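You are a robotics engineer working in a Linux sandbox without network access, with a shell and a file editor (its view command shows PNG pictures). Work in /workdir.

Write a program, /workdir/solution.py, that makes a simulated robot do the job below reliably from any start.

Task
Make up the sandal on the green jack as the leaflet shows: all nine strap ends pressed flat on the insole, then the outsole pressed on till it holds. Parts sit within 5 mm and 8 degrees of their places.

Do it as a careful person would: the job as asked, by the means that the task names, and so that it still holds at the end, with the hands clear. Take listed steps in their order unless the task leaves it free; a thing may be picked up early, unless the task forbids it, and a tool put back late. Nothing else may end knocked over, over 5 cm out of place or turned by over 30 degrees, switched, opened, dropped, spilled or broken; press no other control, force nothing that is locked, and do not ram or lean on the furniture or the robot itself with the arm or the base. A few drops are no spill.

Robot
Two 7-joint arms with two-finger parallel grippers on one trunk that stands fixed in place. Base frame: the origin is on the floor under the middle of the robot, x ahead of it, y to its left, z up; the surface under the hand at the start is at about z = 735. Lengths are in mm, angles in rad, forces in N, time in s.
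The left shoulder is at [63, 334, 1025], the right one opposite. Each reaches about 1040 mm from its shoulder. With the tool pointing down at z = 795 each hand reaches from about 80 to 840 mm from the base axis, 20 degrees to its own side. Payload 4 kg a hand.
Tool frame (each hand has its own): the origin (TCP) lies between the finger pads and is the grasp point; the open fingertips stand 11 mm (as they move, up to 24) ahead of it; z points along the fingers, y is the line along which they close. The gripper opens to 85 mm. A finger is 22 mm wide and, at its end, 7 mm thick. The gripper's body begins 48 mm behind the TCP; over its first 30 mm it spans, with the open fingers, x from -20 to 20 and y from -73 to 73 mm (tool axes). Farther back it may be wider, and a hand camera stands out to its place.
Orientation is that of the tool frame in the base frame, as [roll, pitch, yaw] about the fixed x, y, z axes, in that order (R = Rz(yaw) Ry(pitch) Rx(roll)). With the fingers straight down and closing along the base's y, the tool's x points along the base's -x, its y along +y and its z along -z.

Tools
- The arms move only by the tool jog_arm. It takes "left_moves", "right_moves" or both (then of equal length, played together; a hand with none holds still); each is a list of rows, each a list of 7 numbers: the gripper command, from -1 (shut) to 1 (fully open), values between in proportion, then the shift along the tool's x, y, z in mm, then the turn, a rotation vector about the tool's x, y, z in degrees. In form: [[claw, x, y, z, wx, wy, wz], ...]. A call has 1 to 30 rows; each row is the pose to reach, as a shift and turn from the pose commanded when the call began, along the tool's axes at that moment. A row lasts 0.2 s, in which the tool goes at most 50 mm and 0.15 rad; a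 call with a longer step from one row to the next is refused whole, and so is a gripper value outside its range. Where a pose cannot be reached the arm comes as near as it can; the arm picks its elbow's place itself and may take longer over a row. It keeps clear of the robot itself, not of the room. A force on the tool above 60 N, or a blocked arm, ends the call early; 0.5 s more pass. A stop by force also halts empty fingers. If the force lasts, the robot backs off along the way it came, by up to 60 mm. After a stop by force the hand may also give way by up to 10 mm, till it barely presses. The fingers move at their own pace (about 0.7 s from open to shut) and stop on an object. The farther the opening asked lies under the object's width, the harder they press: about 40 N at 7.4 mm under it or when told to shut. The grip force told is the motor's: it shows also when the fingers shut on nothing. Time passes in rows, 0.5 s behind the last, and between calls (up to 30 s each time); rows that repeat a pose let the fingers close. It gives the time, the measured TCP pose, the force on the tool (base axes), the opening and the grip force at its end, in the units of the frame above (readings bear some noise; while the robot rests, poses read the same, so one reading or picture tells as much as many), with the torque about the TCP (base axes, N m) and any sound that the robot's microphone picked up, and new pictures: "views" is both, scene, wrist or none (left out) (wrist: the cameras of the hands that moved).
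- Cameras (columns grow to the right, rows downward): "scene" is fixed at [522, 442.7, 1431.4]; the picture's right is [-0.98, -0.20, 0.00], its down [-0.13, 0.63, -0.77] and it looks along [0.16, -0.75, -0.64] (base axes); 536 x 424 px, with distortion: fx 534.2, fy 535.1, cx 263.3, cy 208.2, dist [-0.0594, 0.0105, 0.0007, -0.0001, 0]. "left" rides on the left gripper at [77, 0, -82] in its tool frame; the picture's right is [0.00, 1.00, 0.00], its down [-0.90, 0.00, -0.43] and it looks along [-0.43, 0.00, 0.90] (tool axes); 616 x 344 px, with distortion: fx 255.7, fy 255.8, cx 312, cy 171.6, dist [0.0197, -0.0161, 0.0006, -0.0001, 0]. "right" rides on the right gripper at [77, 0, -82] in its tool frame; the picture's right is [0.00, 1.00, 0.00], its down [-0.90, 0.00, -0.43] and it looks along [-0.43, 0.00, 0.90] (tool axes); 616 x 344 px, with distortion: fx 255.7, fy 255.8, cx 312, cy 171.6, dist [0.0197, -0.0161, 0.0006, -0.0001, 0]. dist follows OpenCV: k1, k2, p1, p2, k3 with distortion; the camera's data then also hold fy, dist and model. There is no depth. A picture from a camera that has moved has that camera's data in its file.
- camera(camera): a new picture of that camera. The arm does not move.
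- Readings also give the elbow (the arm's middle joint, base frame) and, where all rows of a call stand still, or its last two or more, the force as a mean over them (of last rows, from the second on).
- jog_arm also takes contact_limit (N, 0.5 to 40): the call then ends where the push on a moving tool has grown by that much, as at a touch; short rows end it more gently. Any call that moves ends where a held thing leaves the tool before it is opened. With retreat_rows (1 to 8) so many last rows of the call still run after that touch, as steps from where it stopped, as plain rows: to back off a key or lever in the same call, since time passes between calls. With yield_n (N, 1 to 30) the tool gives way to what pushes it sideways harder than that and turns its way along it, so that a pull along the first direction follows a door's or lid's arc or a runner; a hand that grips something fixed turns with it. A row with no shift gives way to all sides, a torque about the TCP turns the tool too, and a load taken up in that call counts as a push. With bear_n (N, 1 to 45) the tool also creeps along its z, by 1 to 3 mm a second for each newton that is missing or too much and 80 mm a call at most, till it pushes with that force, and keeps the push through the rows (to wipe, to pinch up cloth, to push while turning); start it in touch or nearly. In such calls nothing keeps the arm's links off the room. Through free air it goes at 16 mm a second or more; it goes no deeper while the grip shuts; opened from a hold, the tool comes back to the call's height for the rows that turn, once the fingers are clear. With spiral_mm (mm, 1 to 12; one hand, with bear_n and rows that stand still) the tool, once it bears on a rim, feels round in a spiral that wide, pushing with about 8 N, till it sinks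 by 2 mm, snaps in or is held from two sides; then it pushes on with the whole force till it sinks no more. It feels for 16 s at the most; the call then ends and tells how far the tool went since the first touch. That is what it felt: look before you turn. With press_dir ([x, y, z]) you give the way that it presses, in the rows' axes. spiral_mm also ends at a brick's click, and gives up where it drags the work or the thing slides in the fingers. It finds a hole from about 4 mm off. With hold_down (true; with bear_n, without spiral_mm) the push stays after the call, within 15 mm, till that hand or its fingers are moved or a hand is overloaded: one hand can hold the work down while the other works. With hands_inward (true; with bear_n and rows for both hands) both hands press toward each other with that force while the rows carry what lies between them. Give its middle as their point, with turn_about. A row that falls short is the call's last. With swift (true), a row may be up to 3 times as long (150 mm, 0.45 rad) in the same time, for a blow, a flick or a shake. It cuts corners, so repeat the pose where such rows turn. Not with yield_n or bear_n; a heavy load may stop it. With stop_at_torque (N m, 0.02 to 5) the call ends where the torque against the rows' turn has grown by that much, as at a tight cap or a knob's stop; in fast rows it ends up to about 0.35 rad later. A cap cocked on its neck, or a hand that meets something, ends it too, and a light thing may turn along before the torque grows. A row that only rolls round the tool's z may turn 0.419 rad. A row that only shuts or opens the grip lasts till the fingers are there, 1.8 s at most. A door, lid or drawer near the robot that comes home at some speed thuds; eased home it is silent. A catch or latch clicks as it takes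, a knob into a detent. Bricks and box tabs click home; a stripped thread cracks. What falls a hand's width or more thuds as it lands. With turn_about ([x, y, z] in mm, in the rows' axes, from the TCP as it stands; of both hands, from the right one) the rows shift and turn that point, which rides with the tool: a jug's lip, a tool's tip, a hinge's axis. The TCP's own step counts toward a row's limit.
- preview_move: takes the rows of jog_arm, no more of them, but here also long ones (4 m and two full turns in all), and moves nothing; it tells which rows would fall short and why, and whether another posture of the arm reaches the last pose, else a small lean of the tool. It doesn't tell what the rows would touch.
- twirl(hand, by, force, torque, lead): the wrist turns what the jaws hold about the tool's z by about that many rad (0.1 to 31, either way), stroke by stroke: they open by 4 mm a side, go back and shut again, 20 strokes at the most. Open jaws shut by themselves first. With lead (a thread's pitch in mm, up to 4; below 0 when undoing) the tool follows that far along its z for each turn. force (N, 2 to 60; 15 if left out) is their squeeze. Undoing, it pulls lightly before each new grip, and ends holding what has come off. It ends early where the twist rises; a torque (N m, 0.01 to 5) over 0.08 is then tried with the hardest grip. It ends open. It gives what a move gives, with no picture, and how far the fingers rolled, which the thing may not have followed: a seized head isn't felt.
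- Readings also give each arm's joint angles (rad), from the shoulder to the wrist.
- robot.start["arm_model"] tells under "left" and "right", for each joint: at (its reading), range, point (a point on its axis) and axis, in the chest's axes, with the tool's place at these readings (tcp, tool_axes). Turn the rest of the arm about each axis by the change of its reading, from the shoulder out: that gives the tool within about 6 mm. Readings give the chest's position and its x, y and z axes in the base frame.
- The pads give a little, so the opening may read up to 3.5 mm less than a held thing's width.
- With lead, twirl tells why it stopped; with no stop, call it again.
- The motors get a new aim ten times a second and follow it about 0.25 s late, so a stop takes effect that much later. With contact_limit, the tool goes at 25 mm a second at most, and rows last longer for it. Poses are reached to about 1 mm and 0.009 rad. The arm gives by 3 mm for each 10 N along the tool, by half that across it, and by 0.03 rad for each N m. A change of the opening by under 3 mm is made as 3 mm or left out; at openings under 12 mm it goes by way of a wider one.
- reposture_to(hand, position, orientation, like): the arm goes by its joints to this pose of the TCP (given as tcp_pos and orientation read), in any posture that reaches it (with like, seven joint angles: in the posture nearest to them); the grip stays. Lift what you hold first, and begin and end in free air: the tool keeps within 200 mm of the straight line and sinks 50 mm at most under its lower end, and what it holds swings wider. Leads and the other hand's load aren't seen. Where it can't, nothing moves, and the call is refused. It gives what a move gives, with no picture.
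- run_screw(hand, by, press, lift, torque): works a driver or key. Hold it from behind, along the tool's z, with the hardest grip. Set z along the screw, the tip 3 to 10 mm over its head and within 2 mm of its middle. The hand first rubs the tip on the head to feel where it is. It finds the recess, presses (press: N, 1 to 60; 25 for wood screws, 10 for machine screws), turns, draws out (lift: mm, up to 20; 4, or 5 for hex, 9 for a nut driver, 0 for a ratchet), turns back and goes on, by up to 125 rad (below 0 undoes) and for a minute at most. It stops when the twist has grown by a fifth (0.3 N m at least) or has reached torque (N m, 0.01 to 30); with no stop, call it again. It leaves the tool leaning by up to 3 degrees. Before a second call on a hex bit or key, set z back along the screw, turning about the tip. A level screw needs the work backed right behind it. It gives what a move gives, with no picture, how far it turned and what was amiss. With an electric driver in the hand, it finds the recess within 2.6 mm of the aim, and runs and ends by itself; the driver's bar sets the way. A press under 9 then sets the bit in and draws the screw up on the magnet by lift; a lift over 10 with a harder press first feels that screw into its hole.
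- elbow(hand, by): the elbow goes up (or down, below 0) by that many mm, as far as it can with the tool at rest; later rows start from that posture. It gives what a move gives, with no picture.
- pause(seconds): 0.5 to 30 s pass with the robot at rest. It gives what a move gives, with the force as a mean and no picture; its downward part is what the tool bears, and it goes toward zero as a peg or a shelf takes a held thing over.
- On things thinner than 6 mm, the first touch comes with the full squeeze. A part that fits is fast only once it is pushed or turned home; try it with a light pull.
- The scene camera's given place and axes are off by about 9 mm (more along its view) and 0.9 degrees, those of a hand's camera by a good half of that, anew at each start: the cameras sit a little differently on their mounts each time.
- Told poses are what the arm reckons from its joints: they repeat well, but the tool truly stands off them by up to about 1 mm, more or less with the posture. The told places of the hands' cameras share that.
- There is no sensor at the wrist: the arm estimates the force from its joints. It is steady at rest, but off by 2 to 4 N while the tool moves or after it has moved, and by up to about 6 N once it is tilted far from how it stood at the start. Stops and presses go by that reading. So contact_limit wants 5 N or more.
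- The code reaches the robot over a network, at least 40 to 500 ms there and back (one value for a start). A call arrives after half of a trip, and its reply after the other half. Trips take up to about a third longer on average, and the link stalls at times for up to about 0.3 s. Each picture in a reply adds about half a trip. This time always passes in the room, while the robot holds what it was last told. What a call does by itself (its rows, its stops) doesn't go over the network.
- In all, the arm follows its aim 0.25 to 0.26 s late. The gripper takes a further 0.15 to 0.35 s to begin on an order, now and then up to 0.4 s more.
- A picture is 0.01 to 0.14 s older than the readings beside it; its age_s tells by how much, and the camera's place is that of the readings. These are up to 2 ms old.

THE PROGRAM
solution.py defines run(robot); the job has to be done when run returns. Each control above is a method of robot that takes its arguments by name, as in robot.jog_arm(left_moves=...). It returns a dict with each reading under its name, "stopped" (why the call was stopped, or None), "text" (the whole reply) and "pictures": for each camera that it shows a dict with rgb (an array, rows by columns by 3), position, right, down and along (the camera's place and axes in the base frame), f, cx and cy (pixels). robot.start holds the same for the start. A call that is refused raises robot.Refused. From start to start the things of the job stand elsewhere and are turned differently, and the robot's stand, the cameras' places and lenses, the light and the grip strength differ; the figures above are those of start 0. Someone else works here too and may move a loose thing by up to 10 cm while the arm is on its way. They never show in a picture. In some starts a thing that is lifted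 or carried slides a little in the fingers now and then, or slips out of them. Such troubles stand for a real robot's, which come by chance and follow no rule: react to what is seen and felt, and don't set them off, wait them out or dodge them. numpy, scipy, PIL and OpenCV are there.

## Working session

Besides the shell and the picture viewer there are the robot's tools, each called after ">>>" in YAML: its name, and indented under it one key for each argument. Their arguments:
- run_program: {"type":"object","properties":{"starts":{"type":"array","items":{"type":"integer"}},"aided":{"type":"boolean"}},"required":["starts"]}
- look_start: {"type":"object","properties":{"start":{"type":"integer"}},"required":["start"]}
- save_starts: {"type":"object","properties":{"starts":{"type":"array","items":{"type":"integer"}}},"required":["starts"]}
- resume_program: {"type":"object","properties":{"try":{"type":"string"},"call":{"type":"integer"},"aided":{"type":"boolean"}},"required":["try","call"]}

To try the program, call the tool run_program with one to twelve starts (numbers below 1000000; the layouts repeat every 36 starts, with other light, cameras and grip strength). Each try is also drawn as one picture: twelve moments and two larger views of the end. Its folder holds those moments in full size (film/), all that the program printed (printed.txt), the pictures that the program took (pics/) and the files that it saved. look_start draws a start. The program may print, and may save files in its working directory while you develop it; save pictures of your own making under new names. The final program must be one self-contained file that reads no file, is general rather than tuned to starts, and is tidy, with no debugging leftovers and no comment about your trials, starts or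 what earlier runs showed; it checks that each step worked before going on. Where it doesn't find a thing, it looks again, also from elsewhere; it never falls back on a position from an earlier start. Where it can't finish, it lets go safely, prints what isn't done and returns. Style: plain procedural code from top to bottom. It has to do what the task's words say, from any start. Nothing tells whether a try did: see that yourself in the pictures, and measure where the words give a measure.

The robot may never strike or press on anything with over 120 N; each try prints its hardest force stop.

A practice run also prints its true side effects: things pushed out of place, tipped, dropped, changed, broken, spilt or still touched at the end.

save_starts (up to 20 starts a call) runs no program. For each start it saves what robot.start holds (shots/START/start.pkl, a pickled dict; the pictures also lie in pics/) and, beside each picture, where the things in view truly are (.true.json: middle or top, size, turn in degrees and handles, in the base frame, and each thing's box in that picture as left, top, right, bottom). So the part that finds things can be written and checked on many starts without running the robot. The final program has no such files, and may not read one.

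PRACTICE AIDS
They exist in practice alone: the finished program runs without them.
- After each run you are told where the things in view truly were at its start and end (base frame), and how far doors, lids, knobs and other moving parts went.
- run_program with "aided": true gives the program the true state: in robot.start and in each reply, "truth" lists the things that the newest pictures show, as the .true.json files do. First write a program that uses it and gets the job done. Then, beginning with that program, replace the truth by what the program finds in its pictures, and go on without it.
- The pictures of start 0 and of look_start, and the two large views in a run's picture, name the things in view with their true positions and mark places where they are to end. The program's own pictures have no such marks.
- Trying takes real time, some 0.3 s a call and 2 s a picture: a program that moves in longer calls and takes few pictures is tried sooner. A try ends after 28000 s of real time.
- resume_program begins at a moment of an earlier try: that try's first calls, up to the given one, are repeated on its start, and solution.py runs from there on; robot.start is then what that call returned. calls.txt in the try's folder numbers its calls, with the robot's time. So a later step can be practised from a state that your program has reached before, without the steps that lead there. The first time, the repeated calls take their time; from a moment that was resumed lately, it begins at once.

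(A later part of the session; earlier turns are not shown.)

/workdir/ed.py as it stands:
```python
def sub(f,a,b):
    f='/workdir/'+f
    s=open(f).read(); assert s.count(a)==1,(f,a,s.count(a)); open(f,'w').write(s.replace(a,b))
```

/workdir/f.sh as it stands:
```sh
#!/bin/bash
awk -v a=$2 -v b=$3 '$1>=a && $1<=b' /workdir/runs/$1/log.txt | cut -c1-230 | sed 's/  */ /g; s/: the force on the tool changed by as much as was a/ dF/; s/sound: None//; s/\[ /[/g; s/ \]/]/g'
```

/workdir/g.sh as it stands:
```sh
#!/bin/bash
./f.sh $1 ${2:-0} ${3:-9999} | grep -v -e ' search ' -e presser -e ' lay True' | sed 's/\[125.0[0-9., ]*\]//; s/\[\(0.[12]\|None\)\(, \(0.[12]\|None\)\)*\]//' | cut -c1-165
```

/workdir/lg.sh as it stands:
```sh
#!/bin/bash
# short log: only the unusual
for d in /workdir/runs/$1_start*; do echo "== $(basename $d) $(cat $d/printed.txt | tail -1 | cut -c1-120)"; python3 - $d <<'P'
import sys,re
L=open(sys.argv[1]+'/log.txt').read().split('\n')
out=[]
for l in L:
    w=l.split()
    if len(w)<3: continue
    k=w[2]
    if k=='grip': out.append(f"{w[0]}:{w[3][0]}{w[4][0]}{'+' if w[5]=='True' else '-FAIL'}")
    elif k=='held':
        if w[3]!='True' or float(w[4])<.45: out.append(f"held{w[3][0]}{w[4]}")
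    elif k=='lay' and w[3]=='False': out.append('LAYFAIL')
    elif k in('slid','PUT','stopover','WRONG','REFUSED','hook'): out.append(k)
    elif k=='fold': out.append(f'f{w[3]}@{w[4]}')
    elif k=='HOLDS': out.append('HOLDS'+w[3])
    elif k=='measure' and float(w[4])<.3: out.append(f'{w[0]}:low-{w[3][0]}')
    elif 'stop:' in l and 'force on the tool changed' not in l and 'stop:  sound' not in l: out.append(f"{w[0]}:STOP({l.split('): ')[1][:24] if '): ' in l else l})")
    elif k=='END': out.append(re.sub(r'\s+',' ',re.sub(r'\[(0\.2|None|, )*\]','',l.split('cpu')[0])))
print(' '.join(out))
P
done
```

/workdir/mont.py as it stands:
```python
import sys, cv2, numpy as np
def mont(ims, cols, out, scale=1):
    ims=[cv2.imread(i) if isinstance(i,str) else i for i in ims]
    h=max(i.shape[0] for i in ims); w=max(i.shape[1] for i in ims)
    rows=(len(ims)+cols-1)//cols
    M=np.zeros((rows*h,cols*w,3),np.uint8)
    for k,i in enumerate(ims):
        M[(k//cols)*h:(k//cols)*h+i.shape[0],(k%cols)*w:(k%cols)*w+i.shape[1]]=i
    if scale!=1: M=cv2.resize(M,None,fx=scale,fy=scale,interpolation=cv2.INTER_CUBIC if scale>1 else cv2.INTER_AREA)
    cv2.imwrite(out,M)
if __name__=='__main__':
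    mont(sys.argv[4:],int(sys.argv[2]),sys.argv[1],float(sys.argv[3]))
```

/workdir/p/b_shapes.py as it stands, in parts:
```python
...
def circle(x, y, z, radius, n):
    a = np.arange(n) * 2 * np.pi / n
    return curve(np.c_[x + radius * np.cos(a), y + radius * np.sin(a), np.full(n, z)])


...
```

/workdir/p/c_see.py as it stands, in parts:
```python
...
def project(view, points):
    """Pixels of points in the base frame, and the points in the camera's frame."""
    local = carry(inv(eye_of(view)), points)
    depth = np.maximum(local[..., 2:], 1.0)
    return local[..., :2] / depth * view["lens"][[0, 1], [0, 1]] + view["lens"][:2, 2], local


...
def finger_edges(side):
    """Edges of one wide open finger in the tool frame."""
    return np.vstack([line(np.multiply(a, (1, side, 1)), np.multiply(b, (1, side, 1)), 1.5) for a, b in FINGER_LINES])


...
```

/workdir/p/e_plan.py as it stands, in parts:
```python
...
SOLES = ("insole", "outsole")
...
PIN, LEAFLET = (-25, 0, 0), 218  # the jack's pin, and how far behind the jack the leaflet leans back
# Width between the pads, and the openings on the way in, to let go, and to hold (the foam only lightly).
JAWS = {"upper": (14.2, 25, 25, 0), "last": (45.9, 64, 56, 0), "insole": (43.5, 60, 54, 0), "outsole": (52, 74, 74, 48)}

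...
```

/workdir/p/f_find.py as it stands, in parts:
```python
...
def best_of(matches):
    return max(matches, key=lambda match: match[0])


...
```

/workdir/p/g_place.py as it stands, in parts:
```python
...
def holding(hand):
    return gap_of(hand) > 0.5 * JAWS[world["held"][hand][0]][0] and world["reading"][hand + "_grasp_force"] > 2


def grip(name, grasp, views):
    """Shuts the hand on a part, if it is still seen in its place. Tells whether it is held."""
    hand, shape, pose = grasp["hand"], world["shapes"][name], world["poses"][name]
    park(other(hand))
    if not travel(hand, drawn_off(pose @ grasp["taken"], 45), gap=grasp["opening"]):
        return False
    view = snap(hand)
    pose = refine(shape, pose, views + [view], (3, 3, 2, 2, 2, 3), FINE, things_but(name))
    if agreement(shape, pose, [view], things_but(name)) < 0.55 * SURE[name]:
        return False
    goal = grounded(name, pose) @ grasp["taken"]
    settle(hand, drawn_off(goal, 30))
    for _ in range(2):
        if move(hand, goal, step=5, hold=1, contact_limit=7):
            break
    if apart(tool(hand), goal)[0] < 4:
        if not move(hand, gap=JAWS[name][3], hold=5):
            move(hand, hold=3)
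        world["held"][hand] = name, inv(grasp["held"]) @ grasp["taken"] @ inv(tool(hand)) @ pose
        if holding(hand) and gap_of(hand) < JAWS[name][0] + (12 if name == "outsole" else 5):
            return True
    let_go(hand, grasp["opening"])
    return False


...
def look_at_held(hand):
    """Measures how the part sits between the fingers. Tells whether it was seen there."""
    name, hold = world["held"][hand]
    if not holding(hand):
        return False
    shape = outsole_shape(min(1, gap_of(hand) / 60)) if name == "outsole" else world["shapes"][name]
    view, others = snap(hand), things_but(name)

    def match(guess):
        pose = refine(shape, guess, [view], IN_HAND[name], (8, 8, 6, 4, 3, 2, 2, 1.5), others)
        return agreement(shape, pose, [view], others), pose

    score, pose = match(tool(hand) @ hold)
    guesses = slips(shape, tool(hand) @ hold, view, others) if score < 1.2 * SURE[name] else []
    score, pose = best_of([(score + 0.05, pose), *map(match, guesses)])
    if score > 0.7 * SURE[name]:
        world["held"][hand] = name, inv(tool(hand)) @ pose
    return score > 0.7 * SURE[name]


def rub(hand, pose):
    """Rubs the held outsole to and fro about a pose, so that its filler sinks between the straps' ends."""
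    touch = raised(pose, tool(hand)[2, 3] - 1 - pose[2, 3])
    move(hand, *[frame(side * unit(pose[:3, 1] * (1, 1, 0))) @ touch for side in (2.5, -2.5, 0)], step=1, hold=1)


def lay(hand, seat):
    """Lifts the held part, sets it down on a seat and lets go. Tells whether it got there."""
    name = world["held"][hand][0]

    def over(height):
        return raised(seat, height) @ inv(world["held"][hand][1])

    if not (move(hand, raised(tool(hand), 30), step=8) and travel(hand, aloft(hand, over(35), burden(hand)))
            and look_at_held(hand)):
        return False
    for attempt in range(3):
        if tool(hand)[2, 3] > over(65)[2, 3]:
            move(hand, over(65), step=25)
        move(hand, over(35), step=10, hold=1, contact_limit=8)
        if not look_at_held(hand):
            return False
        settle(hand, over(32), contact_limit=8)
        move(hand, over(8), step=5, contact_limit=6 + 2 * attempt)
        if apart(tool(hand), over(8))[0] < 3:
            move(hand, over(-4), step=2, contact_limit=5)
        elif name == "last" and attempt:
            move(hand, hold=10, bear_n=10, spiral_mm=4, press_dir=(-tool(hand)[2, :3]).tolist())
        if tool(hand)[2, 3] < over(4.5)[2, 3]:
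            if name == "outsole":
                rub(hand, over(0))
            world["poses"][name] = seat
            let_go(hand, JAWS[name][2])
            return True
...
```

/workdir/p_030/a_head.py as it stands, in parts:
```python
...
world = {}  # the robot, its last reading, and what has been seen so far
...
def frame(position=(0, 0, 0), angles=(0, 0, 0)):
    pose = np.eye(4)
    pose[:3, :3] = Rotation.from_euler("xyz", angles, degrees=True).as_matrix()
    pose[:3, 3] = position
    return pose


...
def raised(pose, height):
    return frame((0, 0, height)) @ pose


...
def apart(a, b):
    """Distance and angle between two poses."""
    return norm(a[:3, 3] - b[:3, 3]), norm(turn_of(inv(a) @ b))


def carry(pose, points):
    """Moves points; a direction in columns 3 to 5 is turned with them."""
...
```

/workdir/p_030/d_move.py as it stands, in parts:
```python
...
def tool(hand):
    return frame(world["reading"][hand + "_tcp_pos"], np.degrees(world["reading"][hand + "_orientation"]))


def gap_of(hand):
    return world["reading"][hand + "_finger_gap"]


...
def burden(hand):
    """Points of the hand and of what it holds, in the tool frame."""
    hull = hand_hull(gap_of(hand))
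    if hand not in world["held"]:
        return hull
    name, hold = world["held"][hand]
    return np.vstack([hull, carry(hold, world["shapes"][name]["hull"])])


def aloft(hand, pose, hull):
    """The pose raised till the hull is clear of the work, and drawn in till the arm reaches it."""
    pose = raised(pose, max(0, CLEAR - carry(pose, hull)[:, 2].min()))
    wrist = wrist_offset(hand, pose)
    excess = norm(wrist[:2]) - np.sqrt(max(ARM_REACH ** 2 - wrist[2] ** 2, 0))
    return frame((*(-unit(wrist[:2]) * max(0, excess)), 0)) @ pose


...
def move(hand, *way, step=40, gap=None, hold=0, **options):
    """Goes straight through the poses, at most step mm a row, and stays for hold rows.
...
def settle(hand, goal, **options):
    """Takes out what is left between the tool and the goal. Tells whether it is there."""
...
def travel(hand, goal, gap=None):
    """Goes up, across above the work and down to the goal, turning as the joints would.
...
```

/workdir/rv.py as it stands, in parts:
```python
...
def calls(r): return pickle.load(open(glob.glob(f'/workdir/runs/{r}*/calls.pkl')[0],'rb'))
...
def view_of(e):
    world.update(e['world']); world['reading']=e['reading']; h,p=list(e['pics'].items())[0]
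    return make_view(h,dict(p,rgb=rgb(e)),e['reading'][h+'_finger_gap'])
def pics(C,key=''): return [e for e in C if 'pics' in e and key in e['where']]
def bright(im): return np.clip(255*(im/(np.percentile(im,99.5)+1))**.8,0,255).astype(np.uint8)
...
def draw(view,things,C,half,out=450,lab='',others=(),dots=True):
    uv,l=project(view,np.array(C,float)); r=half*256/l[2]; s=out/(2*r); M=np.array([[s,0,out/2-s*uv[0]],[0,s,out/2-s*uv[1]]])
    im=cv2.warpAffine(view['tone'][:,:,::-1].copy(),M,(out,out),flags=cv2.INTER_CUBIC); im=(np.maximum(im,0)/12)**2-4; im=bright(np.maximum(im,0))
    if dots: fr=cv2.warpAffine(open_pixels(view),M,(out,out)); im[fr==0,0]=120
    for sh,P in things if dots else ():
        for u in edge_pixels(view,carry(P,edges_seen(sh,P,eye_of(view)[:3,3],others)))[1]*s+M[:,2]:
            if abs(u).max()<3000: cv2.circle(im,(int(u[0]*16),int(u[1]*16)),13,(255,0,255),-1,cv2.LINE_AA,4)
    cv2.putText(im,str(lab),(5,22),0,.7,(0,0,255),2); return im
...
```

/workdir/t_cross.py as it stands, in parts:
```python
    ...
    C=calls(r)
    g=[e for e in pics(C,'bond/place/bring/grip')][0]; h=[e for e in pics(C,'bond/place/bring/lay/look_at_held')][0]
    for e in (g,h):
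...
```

```bash
cd /workdir && export OMP_NUM_THREADS=1 OPENBLAS_NUM_THREADS=1 && cp -r p p_033 && cat > e1.py <<'E'
from ed import sub
sub('p/d_move.py','''    """Points of the hand and of what it holds, in the tool frame."""''','''    """Points of the hand, of what it holds and of the room that this may sag into, in the tool frame."""''')
sub('p/d_move.py','''    return np.vstack([hull, carry(hold, world["shapes"][name]["hull"])])''','''    return np.vstack([hull, carry(hold, world["shapes"][name]["hull"] - (0, 0, 30))])''')
sub('p/e_plan.py','''"outsole": (52, 74, 74, 48)}''','''"outsole": (46, 74, 74, 40)}''')
sub('p/e_plan.py',''' and to hold (the foam only lightly).''',''' and to hold.''')
sub('p/g_place.py','''gap_of(hand) < JAWS[name][0] + (12 if name == "outsole" else 5):''','''gap_of(hand) < JAWS[name][2] - 5:''')
sub('p/g_place.py','''    score, pose = match(tool(hand) @ hold)
''','''    score, pose = best_of([match(tool(hand) @ hold @ frame((x, 0, 0))) for x in ((0, -7, 7) if name in SOLES else [0])])
''')
sub('p/g_place.py','''def rub(hand, pose):''','''def hover(hand, pose):
    """Carries the held part to above the work, over a pose of the tool. Tells whether it is seen in the hand there."""
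    return travel(hand, aloft(hand, pose, burden(hand))) and look_at_held(hand)


def rub(hand, pose):''')
sub('p/g_place.py','''    if not (move(hand, raised(tool(hand), 30), step=8) and travel(hand, aloft(hand, over(35), burden(hand)))
            and look_at_held(hand)):
        return False
    for attempt in range(3):
''','''    if not move(hand, raised(tool(hand), 30), step=8) or not (hover(hand, tool(hand)) or holding(hand)):
        return False
    for _ in range(3):
        goal = over(35)
        if not hover(hand, goal):
            return False
        if max(apart(goal, over(35))) < 6:
            break
    for attempt in range(3):
''')
sub('p/g_place.py','''        if apart(tool(hand), over(8))[0] < 3:
''','''        if name == "outsole" and look_at_held(hand):  # the foam may shift as it springs back
            settle(hand, over(8), contact_limit=8)
        if apart(tool(hand), over(8))[0] < 3:
''')
E
python e1.py && ./mk.sh hook.py
```

```text
1508 solution.py
```

>>> run_program:
  starts: [25,24,26,29,30,35]
  aided: true

```text
start 25: the program ran to its end; ended at 586 s after 307 calls; force stops 0; side effects: none; picture: runs/034_start25/film.png
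truly, at the start (base frame, mm): moulded upper middle [547.0, 72.0, 769.0], turned -173.0 degrees; drilled last middle [550.0, -285.0, 786.0], turned 14.0 degrees; cemented insole middle [733.0, -308.0, 749.0], turned -91.0 degrees; filled outsole middle [738.0, -12.0, 742.0], turned 81.0 degrees; fourth strap end middle [471.0, 53.0, 810.0], turned to 125.0 degrees (shut 0.0, open 125.0); fifth strap end middle [482.0, 81.0, 810.0], turned to 125.0 degrees (shut 0.0, open 125.0); third strap end middle [493.0, 31.0, 810.0], turned to 125.0 degrees (shut 0.0, open 125.0); sixth strap end middle [502.0, 97.0, 810.0], turned to 125.0 degrees (shut 0.0, open 125.0); second strap end middle [518.0, 30.0, 810.0], turned to 125.0 degrees (shut 0.0, open 125.0); seventh strap end middle [525.0, 104.0, 810.0], turned to 125.0 degrees (shut 0.0, open 125.0); first strap end middle [541.0, 33.0, 810.0], turned to 125.0 degrees (shut 0.0, open 125.0); ninth strap end middle [577.0, 42.0, 811.0], turned to 125.0 degrees (shut 0.0, open 125.0); eighth strap end middle [569.0, 106.0, 811.0], turned to 125.0 degrees (shut 0.0, open 125.0); toe rest middle [587.0, -13.0, 753.0], turned -1.0 degrees; peg block middle [528.0, -291.0, 753.0], turned 14.0 degrees; left footbed middle [559.0, -463.0, 750.0], turned -1.0 degrees
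truly, at the end (base frame, mm): moulded upper middle [602.0, -164.0, 819.0], turned -1.0 degrees; drilled last middle [601.0, -162.0, 816.0], turned 0.0 degrees; cemented insole middle [601.0, -163.0, 850.0], turned 0.0 degrees; filled outsole middle [601.0, -163.0, 860.0], turned -1.0 degrees; left footbed middle [559.0, -463.0, 750.0], turned -1.0 degrees; left tread sole middle [556.0, -563.0, 742.0], turned -1.0 degrees; peg block middle [528.0, -291.0, 753.0], turned 14.0 degrees; polishing cloth middle [566.0, 276.0, 755.0], its own corners [[548.0, 395.0, 738.0], [565.0, 294.0, 736.0], [655.0, 167.0, 736.0], [521.0, 317.0, 748.0]], 20% lying open; left toe strap middle [688.0, -461.0, 759.0], turned -1.0 degrees
truly, parts that move: fourth strap end turns from 0 (shut) to 125 (open) degrees: 125 at the start, -0.4 to 125 on the way, 0.2 at the end; fifth strap end turns from 0 (shut) to 125 (open) degrees: 125 at the start, -0.4 to 125 on the way, 0.2 at the end; third strap end turns from 0 (shut) to 125 (open) degrees: 125 at the start, -0.3 to 125 on the way, 0.2 at the end; sixth strap end turns from 0 (shut) to 125 (open) degrees: 125 at the start, -0.6 to 125 on the way, 0.2 at the end; second strap end turns from 0 (shut) to 125 (open) degrees: 125 at the start, -0.4 to 125 on the way, 0.2 at the end; seventh strap end turns from 0 (shut) to 125 (open) degrees: 125 at the start, -0.6 to 125 on the way, 0.2 at the end; first strap end turns from 0 (shut) to 125 (open) degrees: 125 at the start, -0.4 to 125 on the way, 0.2 at the end; ninth strap end turns from 0 (shut) to 125 (open) degrees: 125 at the start, -0 to 125 on the way, 0.2 at the end
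The sandal is made up.

start 24: the program ran to its end; ended at 795 s after 460 calls; force stops 0; side effects: none; picture: runs/034_start24/film.png
truly, at the start (base frame, mm): moulded upper middle [559.0, -73.0, 771.0], turned -40.0 degrees; drilled last middle [574.0, -347.0, 786.0], turned -5.0 degrees; cemented insole middle [729.0, -299.0, 749.0], turned -64.0 degrees; filled outsole middle [764.0, -38.0, 742.0], turned -85.0 degrees; eighth strap end middle [552.0, -85.0, 827.0], turned to 125.0 degrees (shut 0.0, open 125.0); left footbed middle [581.0, -466.0, 750.0], turned 3.0 degrees; rib rest middle [580.0, -466.0, 741.0], turned 3.0 degrees; peg block middle [551.0, -346.0, 753.0], turned -5.0 degrees; ninth strap end middle [582.0, -32.0, 807.0], turned to 125.0 degrees (shut 0.0, open 125.0); left tread sole middle [585.0, -566.0, 742.0], turned 3.0 degrees; seventh strap end middle [578.0, -113.0, 805.0], turned to 125.0 degrees (shut 0.0, open 125.0); first strap end middle [607.0, -48.0, 786.0], turned to 125.0 degrees (shut 0.0, open 125.0); left toe strap middle [710.0, -455.0, 759.0], turned 3.0 degrees; toe rest middle [576.0, -16.0, 753.0], turned 3.0 degrees; sixth strap end middle [596.0, -123.0, 791.0], turned to 124.9 degrees (shut 0.0, open 125.0); second strap end middle [622.0, -61.0, 775.0], turned to 125.0 degrees (shut 0.0, open 125.0)
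truly, at the end (base frame, mm): moulded upper middle [603.0, -167.0, 819.0], turned 3.0 degrees; drilled last middle [602.0, -165.0, 816.0], turned 3.0 degrees; cemented insole middle [602.0, -165.0, 850.0], turned 3.0 degrees; filled outsole middle [602.0, -165.0, 860.0], turned 3.0 degrees; left footbed middle [581.0, -466.0, 750.0], turned 3.0 degrees; left tread sole middle [585.0, -566.0, 742.0], turned 3.0 degrees; peg block middle [551.0, -346.0, 753.0], turned -5.0 degrees; polishing cloth middle [535.0, 271.0, 755.0], its own corners [[508.0, 388.0, 738.0], [533.0, 289.0, 736.0], [631.0, 169.0, 736.0], [487.0, 309.0, 748.0]], 20% lying open
truly, parts that move: eighth strap end turns from 0 (shut) to 125 (open) degrees: 125 at the start, -0.7 to 125.1 on the way, 0.2 at the end; ninth strap end turns from 0 (shut) to 125 (open) degrees: 125 at the start, -2 to 125 on the way, 0.2 at the end; seventh strap end turns from 0 (shut) to 125 (open) degrees: 125 at the start, 0.1 to 125 on the way, 0.2 at the end; first strap end turns from 0 (shut) to 125 (open) degrees: 125 at the start, -0.1 to 125 on the way, 0.2 at the end; sixth strap end turns from 0 (shut) to 125 (open) degrees: 124.9 at the start, -0.6 to 124.9 on the way, 0.2 at the end; second strap end turns from 0 (shut) to 125 (open) degrees: 125 at the start, -0.3 to 125 on the way, 0.2 at the end; fifth strap end turns from 0 (shut) to 125 (open) degrees: 125.1 at the start, -0.5 to 125.1 on the way, 0.2 at the end; fourth strap end turns from 0 (shut) to 125 (open) degrees: 124.5 at the start, -0.2 to 124.5 on the way, 0.2 at the end
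The sandal is made up.

start 26: the program ran to its end; ended at 821 s after 409 calls; force stops 0; side effects: none; picture: runs/034_start26/film.png
truly, at the start (base frame, mm): moulded upper middle [539.0, 18.0, 764.0], turned 10.0 degrees; drilled last middle [536.0, -192.0, 786.0], turned 10.0 degrees; cemented insole middle [780.0, -173.0, 749.0], turned -77.0 degrees; filled outsole middle [734.0, 72.0, 742.0], turned -69.0 degrees; ninth strap end middle [523.0, -7.0, 816.0], turned to 125.0 degrees (shut 0.0, open 125.0); first strap end middle [558.0, 3.0, 815.0], turned to 125.0 degrees (shut 0.0, open 125.0); second strap end middle [581.0, 7.0, 812.0], turned to 125.0 degrees (shut 0.0, open 125.0); peg block middle [513.0, -197.0, 753.0], turned 10.0 degrees; third strap end middle [605.0, 9.0, 805.0], turned to 125.0 degrees (shut 0.0, open 125.0); eighth strap end middle [521.0, -37.0, 759.0], turned to 125.0 degrees (shut 0.0, open 125.0); toe rest middle [542.0, 77.0, 753.0], turned -6.0 degrees; fourth strap end middle [623.0, 1.0, 782.0], turned to 125.0 degrees (shut 0.0, open 125.0); seventh strap end middle [563.0, -31.0, 751.0], turned to 118.7 degrees (shut 0.0, open 125.0); fifth strap end middle [608.0, -14.0, 760.0], turned to 125.0 degrees (shut 0.0, open 125.0); sixth strap end middle [587.0, -24.0, 751.0], turned to 120.5 degrees (shut 0.0, open 125.0); polishing cloth middle [500.0, 363.0, 755.0], its own corners [[456.0, 475.0, 738.0], [495.0, 380.0, 736.0], [609.0, 275.0, 736.0], [447.0, 393.0, 748.0]], 20% lying open
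truly, at the end (base frame, mm): moulded upper middle [627.0, -61.0, 819.0], turned 11.0 degrees; drilled last middle [626.0, -59.0, 816.0], turned 10.0 degrees; cemented insole middle [623.0, -61.0, 850.0], turned 10.0 degrees; filled outsole middle [623.0, -62.0, 860.0], turned 10.0 degrees; polishing cloth middle [500.0, 363.0, 755.0], its own corners [[456.0, 475.0, 738.0], [495.0, 380.0, 736.0], [609.0, 275.0, 736.0], [447.0, 393.0, 748.0]], 20% lying open; left tread sole middle [666.0, -460.0, 742.0], turned 11.0 degrees; left footbed middle [647.0, -361.0, 750.0], turned 11.0 degrees; rib rest middle [646.0, -361.0, 741.0], turned 11.0 degrees
truly, parts that move: ninth strap end turns from 0 (shut) to 125 (open) degrees: 125 at the start, -0 to 125 on the way, 0.2 at the end; first strap end turns from 0 (shut) to 125 (open) degrees: 125 at the start, -0.6 to 125 on the way, 0.2 at the end; second strap end turns from 0 (shut) to 125 (open) degrees: 125 at the start, -0.4 to 125 on the way, 0.2 at the end; third strap end turns from 0 (shut) to 125 (open) degrees: 125 at the start, -0.5 to 125 on the way, 0.2 at the end; eighth strap end turns from 0 (shut) to 125 (open) degrees: 125 at the start, -2 to 125 on the way, 0.2 at the end; fourth strap end turns from 0 (shut) to 125 (open) degrees: 125 at the start, -0.5 to 125 on the way, 0.2 at the end; seventh strap end turns from 0 (shut) to 125 (open) degrees: 118.7 at the start, 0 to 118.7 on the way, 0.2 at the end; fifth strap end turns from 0 (shut) to 125 (open) degrees: 125 at the start, -0.5 to 125 on the way, 0.2 at the end
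The sandal is made up.

start 29: the program ran to its end; ended at 1115 s after 644 calls; force stops 0; side effects: none; picture: runs/034_start29/film.png
truly, at the start (base frame, mm): moulded upper middle [405.0, 97.0, 769.0], turned -65.0 degrees; drilled last middle [638.0, -256.0, 786.0], turned -30.0 degrees; cemented insole middle [794.0, -232.0, 749.0], turned -83.0 degrees; filled outsole middle [747.0, 3.0, 742.0], turned -73.0 degrees; ninth strap end middle [424.0, 135.0, 811.0], turned to 125.0 degrees (shut 0.0, open 125.0); first strap end middle [444.0, 105.0, 810.0], turned to 125.0 degrees (shut 0.0, open 125.0); second strap end middle [454.0, 84.0, 810.0], turned to 125.0 degrees (shut 0.0, open 125.0); eighth strap end middle [366.0, 108.0, 811.0], turned to 125.0 degrees (shut 0.0, open 125.0); third strap end middle [461.0, 59.0, 810.0], turned to 125.0 degrees (shut 0.0, open 125.0); seventh strap end middle [381.0, 67.0, 810.0], turned to 125.0 degrees (shut 0.0, open 125.0); sixth strap end middle [395.0, 47.0, 810.0], turned to 125.0 degrees (shut 0.0, open 125.0); fifth strap end middle [417.0, 33.0, 810.0], turned to 125.0 degrees (shut 0.0, open 125.0); fourth strap end middle [447.0, 32.0, 810.0], turned to 125.0 degrees (shut 0.0, open 125.0); peg block middle [617.0, -245.0, 753.0], turned -30.0 degrees; left footbed middle [609.0, -394.0, 750.0], turned 5.0 degrees; rib rest middle [608.0, -394.0, 741.0], turned 5.0 degrees
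truly, at the end (base frame, mm): moulded upper middle [619.0, -93.0, 819.0], turned 5.0 degrees; drilled last middle [617.0, -91.0, 816.0], turned 4.0 degrees; cemented insole middle [616.0, -92.0, 850.0], turned 3.0 degrees; filled outsole middle [616.0, -92.0, 860.0], turned 5.0 degrees; polishing cloth middle [532.0, 341.0, 755.0], its own corners [[500.0, 457.0, 738.0], [529.0, 358.0, 736.0], [633.0, 242.0, 736.0], [483.0, 376.0, 748.0]], 20% lying open; left tread sole middle [618.0, -494.0, 742.0], turned 5.0 degrees; left footbed middle [609.0, -394.0, 750.0], turned 5.0 degrees
truly, parts that move: ninth strap end turns from 0 (shut) to 125 (open) degrees: 125 at the start, -0 to 125 on the way, 0.2 at the end; first strap end turns from 0 (shut) to 125 (open) degrees: 125 at the start, -0.7 to 145.8 on the way, 0.2 at the end; second strap end turns from 0 (shut) to 125 (open) degrees: 125 at the start, -0.4 to 145.1 on the way, 0.2 at the end; eighth strap end turns from 0 (shut) to 125 (open) degrees: 125 at the start, -0 to 125 on the way, 0.2 at the end; third strap end turns from 0 (shut) to 125 (open) degrees: 125 at the start, -0.3 to 135.1 on the way, 0.2 at the end; seventh strap end turns from 0 (shut) to 125 (open) degrees: 125 at the start, 0 to 125 on the way, 0.2 at the end; sixth strap end turns from 0 (shut) to 125 (open) degrees: 125 at the start, -0 to 125 on the way, 0.2 at the end; fifth strap end turns from 0 (shut) to 125 (open) degrees: 125 at the start, -0.2 to 125 on the way, 0.2 at the end
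The sandal is made up.

start 30: the program ran to its end; ended at 634 s after 329 calls; force stops 0; side effects: none; picture: runs/034_start30/film.png
truly, at the start (base frame, mm): moulded upper middle [586.0, -50.0, 769.0], turned 35.0 degrees; drilled last middle [565.0, -236.0, 786.0], turned 3.0 degrees; cemented insole middle [805.0, -218.0, 749.0], turned -45.0 degrees; filled outsole middle [741.0, 56.0, 742.0], turned -86.0 degrees; ninth strap end middle [545.0, -37.0, 811.0], turned to 125.0 degrees (shut 0.0, open 125.0); first strap end middle [572.0, -12.0, 810.0], turned to 125.0 degrees (shut 0.0, open 125.0); second strap end middle [591.0, 1.0, 810.0], turned to 125.0 degrees (shut 0.0, open 125.0); third strap end middle [614.0, 11.0, 810.0], turned to 125.0 degrees (shut 0.0, open 125.0); fourth strap end middle [644.0, 2.0, 810.0], turned to 125.0 degrees (shut 0.0, open 125.0); eighth strap end middle [582.0, -90.0, 811.0], turned to 125.0 degrees (shut 0.0, open 125.0); fifth strap end middle [647.0, -28.0, 810.0], turned to 125.0 degrees (shut 0.0, open 125.0); seventh strap end middle [620.0, -69.0, 810.0], turned to 125.0 degrees (shut 0.0, open 125.0); sixth strap end middle [638.0, -51.0, 810.0], turned to 125.0 degrees (shut 0.0, open 125.0); peg block middle [543.0, -238.0, 753.0], turned 3.0 degrees; polishing cloth middle [524.0, 301.0, 755.0], its own corners [[474.0, 410.0, 738.0], [518.0, 317.0, 736.0], [638.0, 219.0, 736.0], [469.0, 328.0, 748.0]], 20% lying open; toe rest middle [620.0, 27.0, 753.0], turned 14.0 degrees
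truly, at the end (base frame, mm): moulded upper middle [677.0, -115.0, 819.0], turned 14.0 degrees; drilled last middle [674.0, -112.0, 816.0], turned 14.0 degrees; filled outsole middle [675.0, -113.0, 860.0], turned 14.0 degrees; wax stick middle [605.0, 529.0, 764.0], turned -76.0 degrees; small punch middle [265.0, 783.0, 765.0], turned -76.0 degrees; cream jar middle [588.0, 597.0, 755.0], turned 104.0 degrees; small punch middle [222.0, 773.0, 765.0], turned -76.0 degrees; medium punch middle [307.0, 794.0, 765.0], turned -76.0 degrees; polishing cloth middle [524.0, 301.0, 755.0], its own corners [[474.0, 410.0, 738.0], [518.0, 317.0, 736.0], [638.0, 219.0, 736.0], [469.0, 328.0, 748.0]], 20% lying open; shoe brush middle [564.0, 694.0, 752.0], turned -76.0 degrees; punch rack middle [238.0, 798.0, 746.0], turned -76.0 degrees; peg block middle [542.0, -238.0, 753.0], turned 3.0 degrees
truly, parts that move: ninth strap end turns from 0 (shut) to 125 (open) degrees: 125 at the start, -0.1 to 125 on the way, 0.2 at the end; first strap end turns from 0 (shut) to 125 (open) degrees: 125 at the start, -0.3 to 125 on the way, 0.2 at the end; second strap end turns from 0 (shut) to 125 (open) degrees: 125 at the start, -0.4 to 125 on the way, 0.2 at the end; third strap end turns from 0 (shut) to 125 (open) degrees: 125 at the start, -0.6 to 125 on the way, 0.2 at the end; fourth strap end turns from 0 (shut) to 125 (open) degrees: 125 at the start, -0.5 to 125 on the way, 0.2 at the end; eighth strap end turns from 0 (shut) to 125 (open) degrees: 125 at the start, -0.4 to 125 on the way, 0.2 at the end; fifth strap end turns from 0 (shut) to 125 (open) degrees: 125 at the start, -0.6 to 125 on the way, 0.2 at the end; seventh strap end turns from 0 (shut) to 125 (open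) degrees: 125 at the start, -0.3 to 125 on the way, 0.2 at the end
The sandal is made up.

start 35: the program ran to its end; ended at 629 s after 309 calls; force stops 0; side effects: none; picture: runs/034_start35/film.png
truly, at the start (base frame, mm): moulded upper middle [616.0, 9.0, 769.0], turned 142.0 degrees; drilled last middle [683.0, -251.0, 786.0], turned -26.0 degrees; cemented insole middle [812.0, -174.0, 749.0], turned -94.0 degrees; filled outsole middle [688.0, 48.0, 742.0], turned -83.0 degrees; fifth strap end middle [577.0, 61.0, 810.0], turned to 125.0 degrees (shut 0.0, open 125.0); fourth strap end middle [550.0, 48.0, 810.0], turned to 125.0 degrees (shut 0.0, open 125.0); sixth strap end middle [602.0, 59.0, 810.0], turned to 125.0 degrees (shut 0.0, open 125.0); third strap end middle [550.0, 18.0, 810.0], turned to 125.0 degrees (shut 0.0, open 125.0); seventh strap end middle [624.0, 47.0, 810.0], turned to 125.0 degrees (shut 0.0, open 125.0); second strap end middle [567.0, -1.0, 810.0], turned to 125.0 degrees (shut 0.0, open 125.0); first strap end middle [585.0, -15.0, 810.0], turned to 125.0 degrees (shut 0.0, open 125.0); eighth strap end middle [656.0, 18.0, 811.0], turned to 125.0 degrees (shut 0.0, open 125.0); toe rest middle [507.0, 67.0, 753.0], turned 7.0 degrees; ninth strap end middle [617.0, -33.0, 811.0], turned to 125.0 degrees (shut 0.0, open 125.0); polishing cloth middle [567.0, 334.0, 755.0], its own corners [[535.0, 449.0, 738.0], [564.0, 351.0, 736.0], [667.0, 235.0, 736.0], [517.0, 369.0, 748.0]], 20% lying open; left footbed middle [642.0, -402.0, 750.0], turned 5.0 degrees
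truly, at the end (base frame, mm): moulded upper middle [652.0, -101.0, 819.0], turned 6.0 degrees; drilled last middle [650.0, -99.0, 816.0], turned 5.0 degrees; cemented insole middle [650.0, -101.0, 850.0], turned 6.0 degrees; filled outsole middle [650.0, -101.0, 860.0], turned 6.0 degrees; polishing cloth middle [567.0, 334.0, 755.0], its own corners [[535.0, 449.0, 738.0], [564.0, 351.0, 736.0], [667.0, 235.0, 736.0], [517.0, 369.0, 748.0]], 20% lying open; left tread sole middle [651.0, -501.0, 742.0], turned 5.0 degrees; left footbed middle [642.0, -402.0, 750.0], turned 5.0 degrees; rib rest middle [641.0, -402.0, 741.0], turned 5.0 degrees
truly, parts that move: fifth strap end turns from 0 (shut) to 125 (open) degrees: 125 at the start, -0.5 to 125 on the way, 0.2 at the end; fourth strap end turns from 0 (shut) to 125 (open) degrees: 125 at the start, -0.4 to 125 on the way, 0.2 at the end; sixth strap end turns from 0 (shut) to 125 (open) degrees: 125 at the start, -0.6 to 125 on the way, 0.2 at the end; third strap end turns from 0 (shut) to 125 (open) degrees: 125 at the start, -0.4 to 125 on the way, 0.2 at the end; seventh strap end turns from 0 (shut) to 125 (open) degrees: 125 at the start, -0.4 to 125 on the way, 0.2 at the end; second strap end turns from 0 (shut) to 125 (open) degrees: 125 at the start, -0.5 to 125 on the way, 0.2 at the end; first strap end turns from 0 (shut) to 125 (open) degrees: 125 at the start, -0.5 to 125.4 on the way, 0.2 at the end; eighth strap end turns from 0 (shut) to 125 (open) degrees: 125 at the start, -0.9 to 125 on the way, 0.2 at the end
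The sandal is made up.
```

```bash
cd /workdir && export OMP_NUM_THREADS=1 OPENBLAS_NUM_THREADS=1; ./lg.sh 034; python t_out.py 34
```

```text
== 034_start24 The sandal is made up.
60:ur+ 94:lr+ 129:ir+ 227:ir+ slid 252:ol-FAIL 259:low-o 272:ol+ 320:ol+ HOLDSFalse stopover 341:ol+ 381:ir+ slid 409:or+ 451:or+ HOLDSTrue 460 795s END u[ 8.1 -3.1 84.7 0.1] l[ 7.2 -1.1 81.7 0.1] i[ 7.2 -1.1 115.7 0.1] o[ 7.2 -1.1 125.7 0.1] 
== 034_start25 The sandal is made up.
57:ur+ 92:lr+ 128:ir+ 230:ir+ slid 257:or+ 298:or+ HOLDSTrue 307 585s END u[ 7.1 -0.2 84.7 0.5] l[ 6.1 1.8 81.7 1.5] i[ 6.1 0.8 115.7 1.5] o[ 6.1 0.8 125.7 0.5] 
== 034_start26 The sandal is made up.
61:ur+ 94:ll+ 127:ir+ 240:ol+ 287:ol+ HOLDSFalse stopover 306:ol+ 357:or+ 400:or+ HOLDSTrue 409 820s END u[ 7.1 -0.8 84.7 0.5] l[ 6.5 1.4 81.7 -0.5] i[ 3.2 -0.1 115.7 -0.5] o[ 3. -1.1 125.7 -0.5] 
== 034_start29 The sandal is made up.
60:ur+ 94:lr+ 121:lr+ stopover 163:ir+ heldF0.29 LAYFAIL PUT stopover 188:ir+ heldF0.30 LAYFAIL PUT stopover 213:ir+ 244:ir-FAIL 251:low-i 256:ir+ f0@-1.5 f1@-1.5 f2@-1.5 394:ol+ 437:ol+ HOLDSFalse stopover 456:ol+ 495:ir+ slid 519:or-FAIL 526:low-o 539:or+ 545:STOP(the held thing left the ) LAYFAIL PUT 554:low-o 592:or+ 635:or+ HOLDSTrue 644 1115s END u[ 9.5 -0.5 84.7 -0.3] l[ 7.7 1.7 81.7 -1.3] i[ 6.6 0.8 115.7 -2.3] o[ 6.6 0.8 125.7 -0.3] 
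== 034_start30 The sandal is made up.
58:ur+ 93:lr+ 128:ir+ 129:STOP(the held thing left the ) LAYFAIL PUT 144:ir+ 242:ir+ slid 273:ol+ 320:ol+ HOLDSTrue 329 634s END u[ 6.9 -2.2 84.7 0.1] l[ 4.7 1.5 81.7 0.1] i[ 5.4 0.2 115.7 2.1] o[ 5.4 0.2 125.7 0.1] 
== 034_start35 The sandal is made up.
59:ul+ 94:lr+ stopover 127:ir+ 227:ir+ slid 257:ol+ 300:ol+ HOLDSTrue 309 629s END u[ 6.9 -0.1 84.7 1.1] l[ 5.1 2. 81.7 0.1] i[ 4.9 0. 115.7 1.1] o[ 4.9 0. 125.7 1.1] 
034/24 291 l p20 dz 2.4 2.2 F [-0.6, 1.2, 2.6] gap 58.4 | up [ 0.5 -1.2 0.2] in [ 1. -1. 1.] | o-i [-1. 0.1 12. -1. ] mid -2.0
034/24 428 r p1 dz 2.3 2.3 F [-3.9, -1.9, 0.5] gap 58.0 | up [-0.2 -0.7 0.9] in [0. 0. 0.] | o-i [ 0. 0. 11. 0.] mid -0.9
034/25 273 r p-19 dz 2.3 2.5 F [-0.2, -1.5, 1.2] gap 58.5 | up [-0.8 0.9 -0.2] in [ 0. -1. 1.] | o-i [ 0. -1. 11. -1.] mid 0.5
034/26 258 l p-8 dz 2.6 2.6 F [-0.9, 2.0, 3.0] gap 58.0 | up [-0.5 0.2 -1.6] in [-0.4 -2. -2. ] | o-i [ 0.2 1. 12. 1. ] mid 1.1
034/26 375 r p-9 dz 3.0 3.1 F [-0.1, 2.7, 1.7] gap 58.0 | up [-0.8 -0.8 0.2] in [-3.3 -1.4 1. ] | o-i [ 0. 0. 11. -0.] mid 0.2
034/29 412 l p-18 dz 0.8 0.8 F [-0.1, 1.5, 2.3] gap 58.5 | up [-0.6 0.6 -0.8] in [-2. 0.2 0. ] | o-i [ 2.1 0.8 11. -1. ] mid -0.0
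034/29 610 r p-18 dz 0.7 0.6 F [1.4, 3.3, 5.1] gap 57.9 | up [-0.1 1. 0.4] in [ 0. 0. -2.] | o-i [-0. 0. 11. 2.] mid 0.8
034/30 292 l p-18 dz 1.0 1.4 F [-0.7, 0.8, 3.4] gap 58.3 | up [ 0.8 0.5 -0.3] in [-1.7 1.5 2. ] | o-i [ 1. -0.3 11. -2. ] mid -0.8
034/35 275 l p-18 dz 0.4 0.4 F [-1.2, 1.0, 2.3] gap 58.8 | up [ 0.2 1.1 -0.8] in [-0.1 -1. 0. ] | o-i [ 0. 0. 11. -0.] mid 0.3
```

```bash
cd /workdir && ./g.sh 034_start29 85 285 | sed 's/place\/bring\///; s/row [0-9]* ([a-z]* hand)//' | cut -c1-140
```

```text
89 179s measure last 0.63 rel [10.8 -164.5 52.3 -1.9 -1.3 -34.9] err [-2.2 -1.5 0.6 -1.9 -1.3 0.4] tilt 0
94 188s grip last right True score 0.44 gap 45.3 38.5 roll 0 pitch 0 yaw -0 flip 0 cost 0.3
98 192s held True 0.59 gap 45.3 rel [11.9 -165.5 211.6 -2.5 -1.3 -33.8] err [0.1 -1.2 -1.1 -2.5 -1.3 0.5] tilt 0
100 195s held True 0.59 gap 44.7 rel [4.8 -0.1 210.3 0.1 3.4 0.1] err [0.2 -1.1 -1.4 0.1 3.4 0.4] tilt 5
103 198s held True 0.59 gap 44.7 rel [5.1 -0.3 115.6 -0. -0.1 0.6] err [-0.5 -1.2 -2.1 -0. -0.1 0.9] tilt 2
106 201s lay right stop:  dF  F [-0.4, -0.5, -0.6] at [564.2, -97.8, 849.4] gap 44.7
115 215s measure last 0.62 rel [5.1 -0.6 81.6 -3.9 -0.2 -1.3] err [-1.5 -2.4 -1.1 -3.9 -0.2 -0.] tilt 0
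121 225s grip last right True score 0.44 gap 45.6 38.5 roll 0 pitch 0 yaw -0 flip 0 cost 2.7
125 229s held True 0.67 gap 45.6 rel [7.1 -0.2 212.1 -4.1 -1.3 0.] err [-0.5 -1.9 -1.6 -4.1 -1.3 0.3] tilt 0
127 230s held True 0.62 gap 45.6 rel [5.5 0.8 212.3 -0.3 -0. 0.] err [-0.3 -2.1 -1.4 -0.3 -0. 0.3] tilt 4
130 234s held True 0.61 gap 45.6 rel [4.9 -0.5 116.7 -0.4 -0.3 0.5] err [-0.7 -1.4 -2. -0.4 -0.3 0.8] tilt 4
134 237s lay right stop:  dF  F [-1.3, -1.7, 0.8] at [566.9, -97.1, 873.6] gap 45.6
137 241s held True 0.62 gap 45.6 rel [4.5 -0.5 115.7 0.1 0.8 0.] err [-1.1 -1.3 -2. 0.1 0.8 0.3] tilt 5
141 245s lay right stop:  dF  F [0.2, -2.3, 0.9] at [566.3, -98.9, 850.1] gap 45.6
150 260s measure last 0.60 rel [5.1 -0. 81.4 -3.3 0.4 -0.3] err [-1.6 -1.8 -1.2 -3.3 0.4 -1.] tilt 0
150 260s measure last 0.60 rel [5.1 0. 81.8 -3.7 -0.3 -0.1] err [-1.7 -1.7 -0.9 -3.7 -0.3 -0.8] tilt 0
150 260s measure upper 0.50 rel [5.9 -1.6 86.5 -0.3 0.2 1.4] err [-1.7 -0.9 1.4 -0.5 0.3 0.3] tilt 0
150 260s PLACED last u[7.6 -0.7 85.1 1.1] l[6.7 1.8 82.7 0.7] 
156 269s measure insole 0.82 rel [168.1 -154.6 14.5 -4.8 -1.3 -87.4] err [-0.5 -2.8 -0.2 -4.8 -1.3 0.9] tilt 0
156 269s stopover right (array([429., -286., 741., 0., 0., 0.]), 'roll 0 pitch 40 yaw -18 flip 0 cost 12.8')
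163 288s grip insole right True score 0.41 gap 46.8 38.3 roll 0 pitch 40 yaw -18 flip 0 cost 12.8
167 292s held True 0.69 gap 46.8 rel [164.9 -153.8 182.6 -0.6 0.3 -86.8] err [-0.7 -1.1 -2.1 -0.6 0.3 0.5] tilt 0
169 297s held False 0.29 gap 46.8 rel [-197.1 -175.7 182.3 0.2 0.1 -5.2] err [-0.6 0.6 -0.4 0.2 0.1 0.1] tilt 1
169 297s lay False
172 304s put_back right stop: : the force on the tool changed by as much as was  F [0.1, -2.5, 1.4] at [786.5, -198.9, 766.0] gap 45.6
174 311s PUT BACK
181 323s measure insole 0.81 rel [164.2 -155.2 14.7 -5.4 -1. -90.] err [-0.4 -2.7 0. -5.4 -1. 0.2] tilt 0
181 323s stopover right (array([429., -286., 741., 0., 0., 0.]), 'roll 0 pitch 40 yaw -18 flip 0 cost 12.0')
188 342s grip insole right True score 0.34 gap 47.1 38.1 roll 0 pitch 40 yaw -18 flip 0 cost 12.0
192 346s held True 0.65 gap 47.1 rel [164.9 -154. 181.8 -0.9 0.2 -89.7] err [-0.5 -1.1 -0.9 -0.9 0.2 -0.4] tilt 0
194 351s held False 0.30 gap 46.8 rel [-197.5 -175.9 181.8 0.1 0.3 -5.2] err [-1. 0.4 -0.9 0.1 0.3 0.1] tilt 1
194 351s lay False
197 358s put_back right stop: : the force on the tool changed by as much as was  F [0.1, -0.9, 3.5] at [783.7, -201.0, 766.3] gap 46.8
199 365s PUT BACK
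206 377s measure insole 0.82 rel [162. -155.3 14.6 -5.6 -1.3 -90.1] err [-1.1 -2.8 -0.1 -5.6 -1.3 0.1] tilt 0
206 377s stopover right (array([429., -286., 741., 0., 0., 0.]), 'roll 0 pitch 30 yaw -18 flip 0 cost 11.9')
213 396s grip insole right True score 0.39 gap 44.4 37.6 roll 0 pitch 30 yaw -18 flip 0 cost 11.9
217 400s held True 0.73 gap 44.4 rel [149.8 -156.9 183.2 -0.3 0.4 -95.5] err [-1.1 -0.9 -2.5 -0.3 0.4 0.7] tilt 0
219 405s held True 0.75 gap 44.4 rel [-197.7 -174.9 183.3 -0. 0. -5.7] err [-1.3 0.3 -1.4 -0. 0. 0.6] tilt 1
222 409s held True 0.54 gap 44.4 rel [-197.7 -174.9 42.4 0.1 -0.3 -5.3] err [-2.3 0.3 -1.3 0.1 -0.3 0.] tilt 1
226 414s lay right stop:  dF  F [-0.5, 0.4, 2.4] at [392.2, -286.5, 760.3] gap 44.4
235 430s measure insole 0.59 rel [-197.3 -176. 6.8 -4.5 -0.1 -4.9] err [-1.9 1.2 4.1 -4.5 -0.1 0.4] tilt 0
235 430s measure insole 0.67 rel [-196.7 -177. 6.2 4.6 0.9 -5.5] err [-1.1 0.3 3.5 4.6 0.9 -0.2] tilt 0
244 447s grip insole right False score 0.33 gap 60.9 0.1 roll 0 pitch 0 yaw -0 flip 0 cost -0.4
251 459s measure insole 0.07 rel [-196.5 -172. 2.4 37.6 4.1 -5.7] err [-4.9 -23.1 -0.3 37.6 4.1 -11.4] tilt 0
251 459s measure insole 0.66 rel [-195.7 -149. 5.7 3.9 1.2 5.7] err [-1.8 -0.4 3. 3.9 1.2 -0.1] tilt 0
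256 470s grip insole right True score 0.28 gap 43.2 38.5 roll 0 pitch 10 yaw -0 flip 0 cost 1.9
260 474s held True 0.73 gap 43.2 rel [-194.8 -148.8 179.8 1.9 1. 7.3] err [-1.7 0.9 -1.9 1.9 1. 0.6] tilt 0
263 478s held True 0.70 gap 43.2 rel [6.3 -0.3 182.4 -0.2 0.2 1.1] err [-1.2 -0. -2.3 -0.2 0.2 0.4] tilt 2
266 481s held True 0.68 gap 43.2 rel [5.4 -0.2 149.8 -0.1 -0.4 1.] err [-2.1 0.1 -1.9 -0.1 -0.4 0.3] tilt 2
270 485s lay right stop:  dF  F [-0.6, 0.6, 1.1] at [570.8, -99.0, 873.2] gap 43.2
278 499s measure insole 0.70 rel [5.9 1.1 116.6 0.1 0.2 1.2] err [-2.7 0.5 0.9 0.1 0.2 0.5] tilt 0
278 499s PLACED insole u[7.9 -0.4 85. 0.8] l[6.7 1.8 81.7 0.7] i[8.6 0.6 115.7 0.7] 
```

```bash
cd /workdir && export OMP_NUM_THREADS=1 OPENBLAS_NUM_THREADS=1; grep -h calibrate runs/034_*/log.txt; cat > t1.py <<'E'
exec(open("rv.py").read())
C=calls('034_start29')
E=pics(C,'find_jack'); L=pics(C)[30]
V=[view_of(e) for e in E]; view_of(L)
h='right'
close=[v for v,e in zip(V,E) if v['hand']==h and 'survey' not in e['where']]
bl=dict({k:close[0][k] for k in ("hand","lens","told","tool","gap")},tone=np.mean([v['tone'] for v in V if v['hand']==h],0))
J=world['jack'][h]
ims=[draw(v,[(world['shapes']['jack'],J)],carry(J,(0,0,40)),115,500) for v in close]
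im=bright(np.maximum((bl['tone'][:,:,::-1]/12)**2-4,0)); s=4; im=cv2.resize(im,None,fx=s,fy=s,interpolation=cv2.INTER_CUBIC)
for side in (-1,1):
    U=(project(bl,carry(bl['tool'],finger_edges(side)[:,:3]))[0]+.5)*s-.5
    for u in U: cv2.circle(im,(int(u[0]),int(u[1])),1,(255,0,255),-1)
    c=U.mean(0).astype(int); ims.append(cv2.getRectSubPix(im,(500,500),(float(c[0]),float(c[1]))))
mont(ims,3,'v/a.png',1)
E
python t1.py
```

```text
37 70s calibrate left [ 594.4 -163.8    2.7] [-6.2 -1.4 -0.2 -0.2 -0.4  0.3]
47 100s calibrate right [ 594.7 -164.3    2.9] [-2.1 -4.4  0.1  0.1 -0.   0.2]
36 78s calibrate left [ 595.5 -163.7   -1.4] [ 4.3 -0.3  7.8  0.1 -0.1 -0. ]
46 108s calibrate right [ 594.9 -163.6   -1.5] [ 2.2 -2.6  6.2  0.   0.   0.1]
38 83s calibrate left [620.1 -60.4  10.9] [ 1.1  2.6 -4.7  0.1  0.1  0. ]
48 114s calibrate right [619.8 -61.5  10.5] [-1.9 -0.5  4.3 -0.5 -0.1  0.3]
37 70s calibrate left [611.6 -92.2   5.3] [ 1.  -1.5 -5.9 -0.8 -0.2  0.1]
47 100s calibrate right [609.5 -93.4   5.3] [ 2.3 -2.  10.3 -0.9 -0.1  0.4]
37 79s calibrate left [ 669.8 -114.5   13.9] [-3.2 -1.3 -2.5 -0.3  0.2 -0.2]
47 110s calibrate right [ 668.8 -114.8   14.2] [-1.6  0.3 -2.5 -0.2 -0.  -0.3]
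37 81s calibrate left [ 645.1 -101.5    4.9] [-2.4 -0.3  7.   0.   0.4  0.1]
47 112s calibrate right [ 644.4 -100.6    5. ] [ 0.8  2.4  0.3 -0.7  0.2 -0.3]
```

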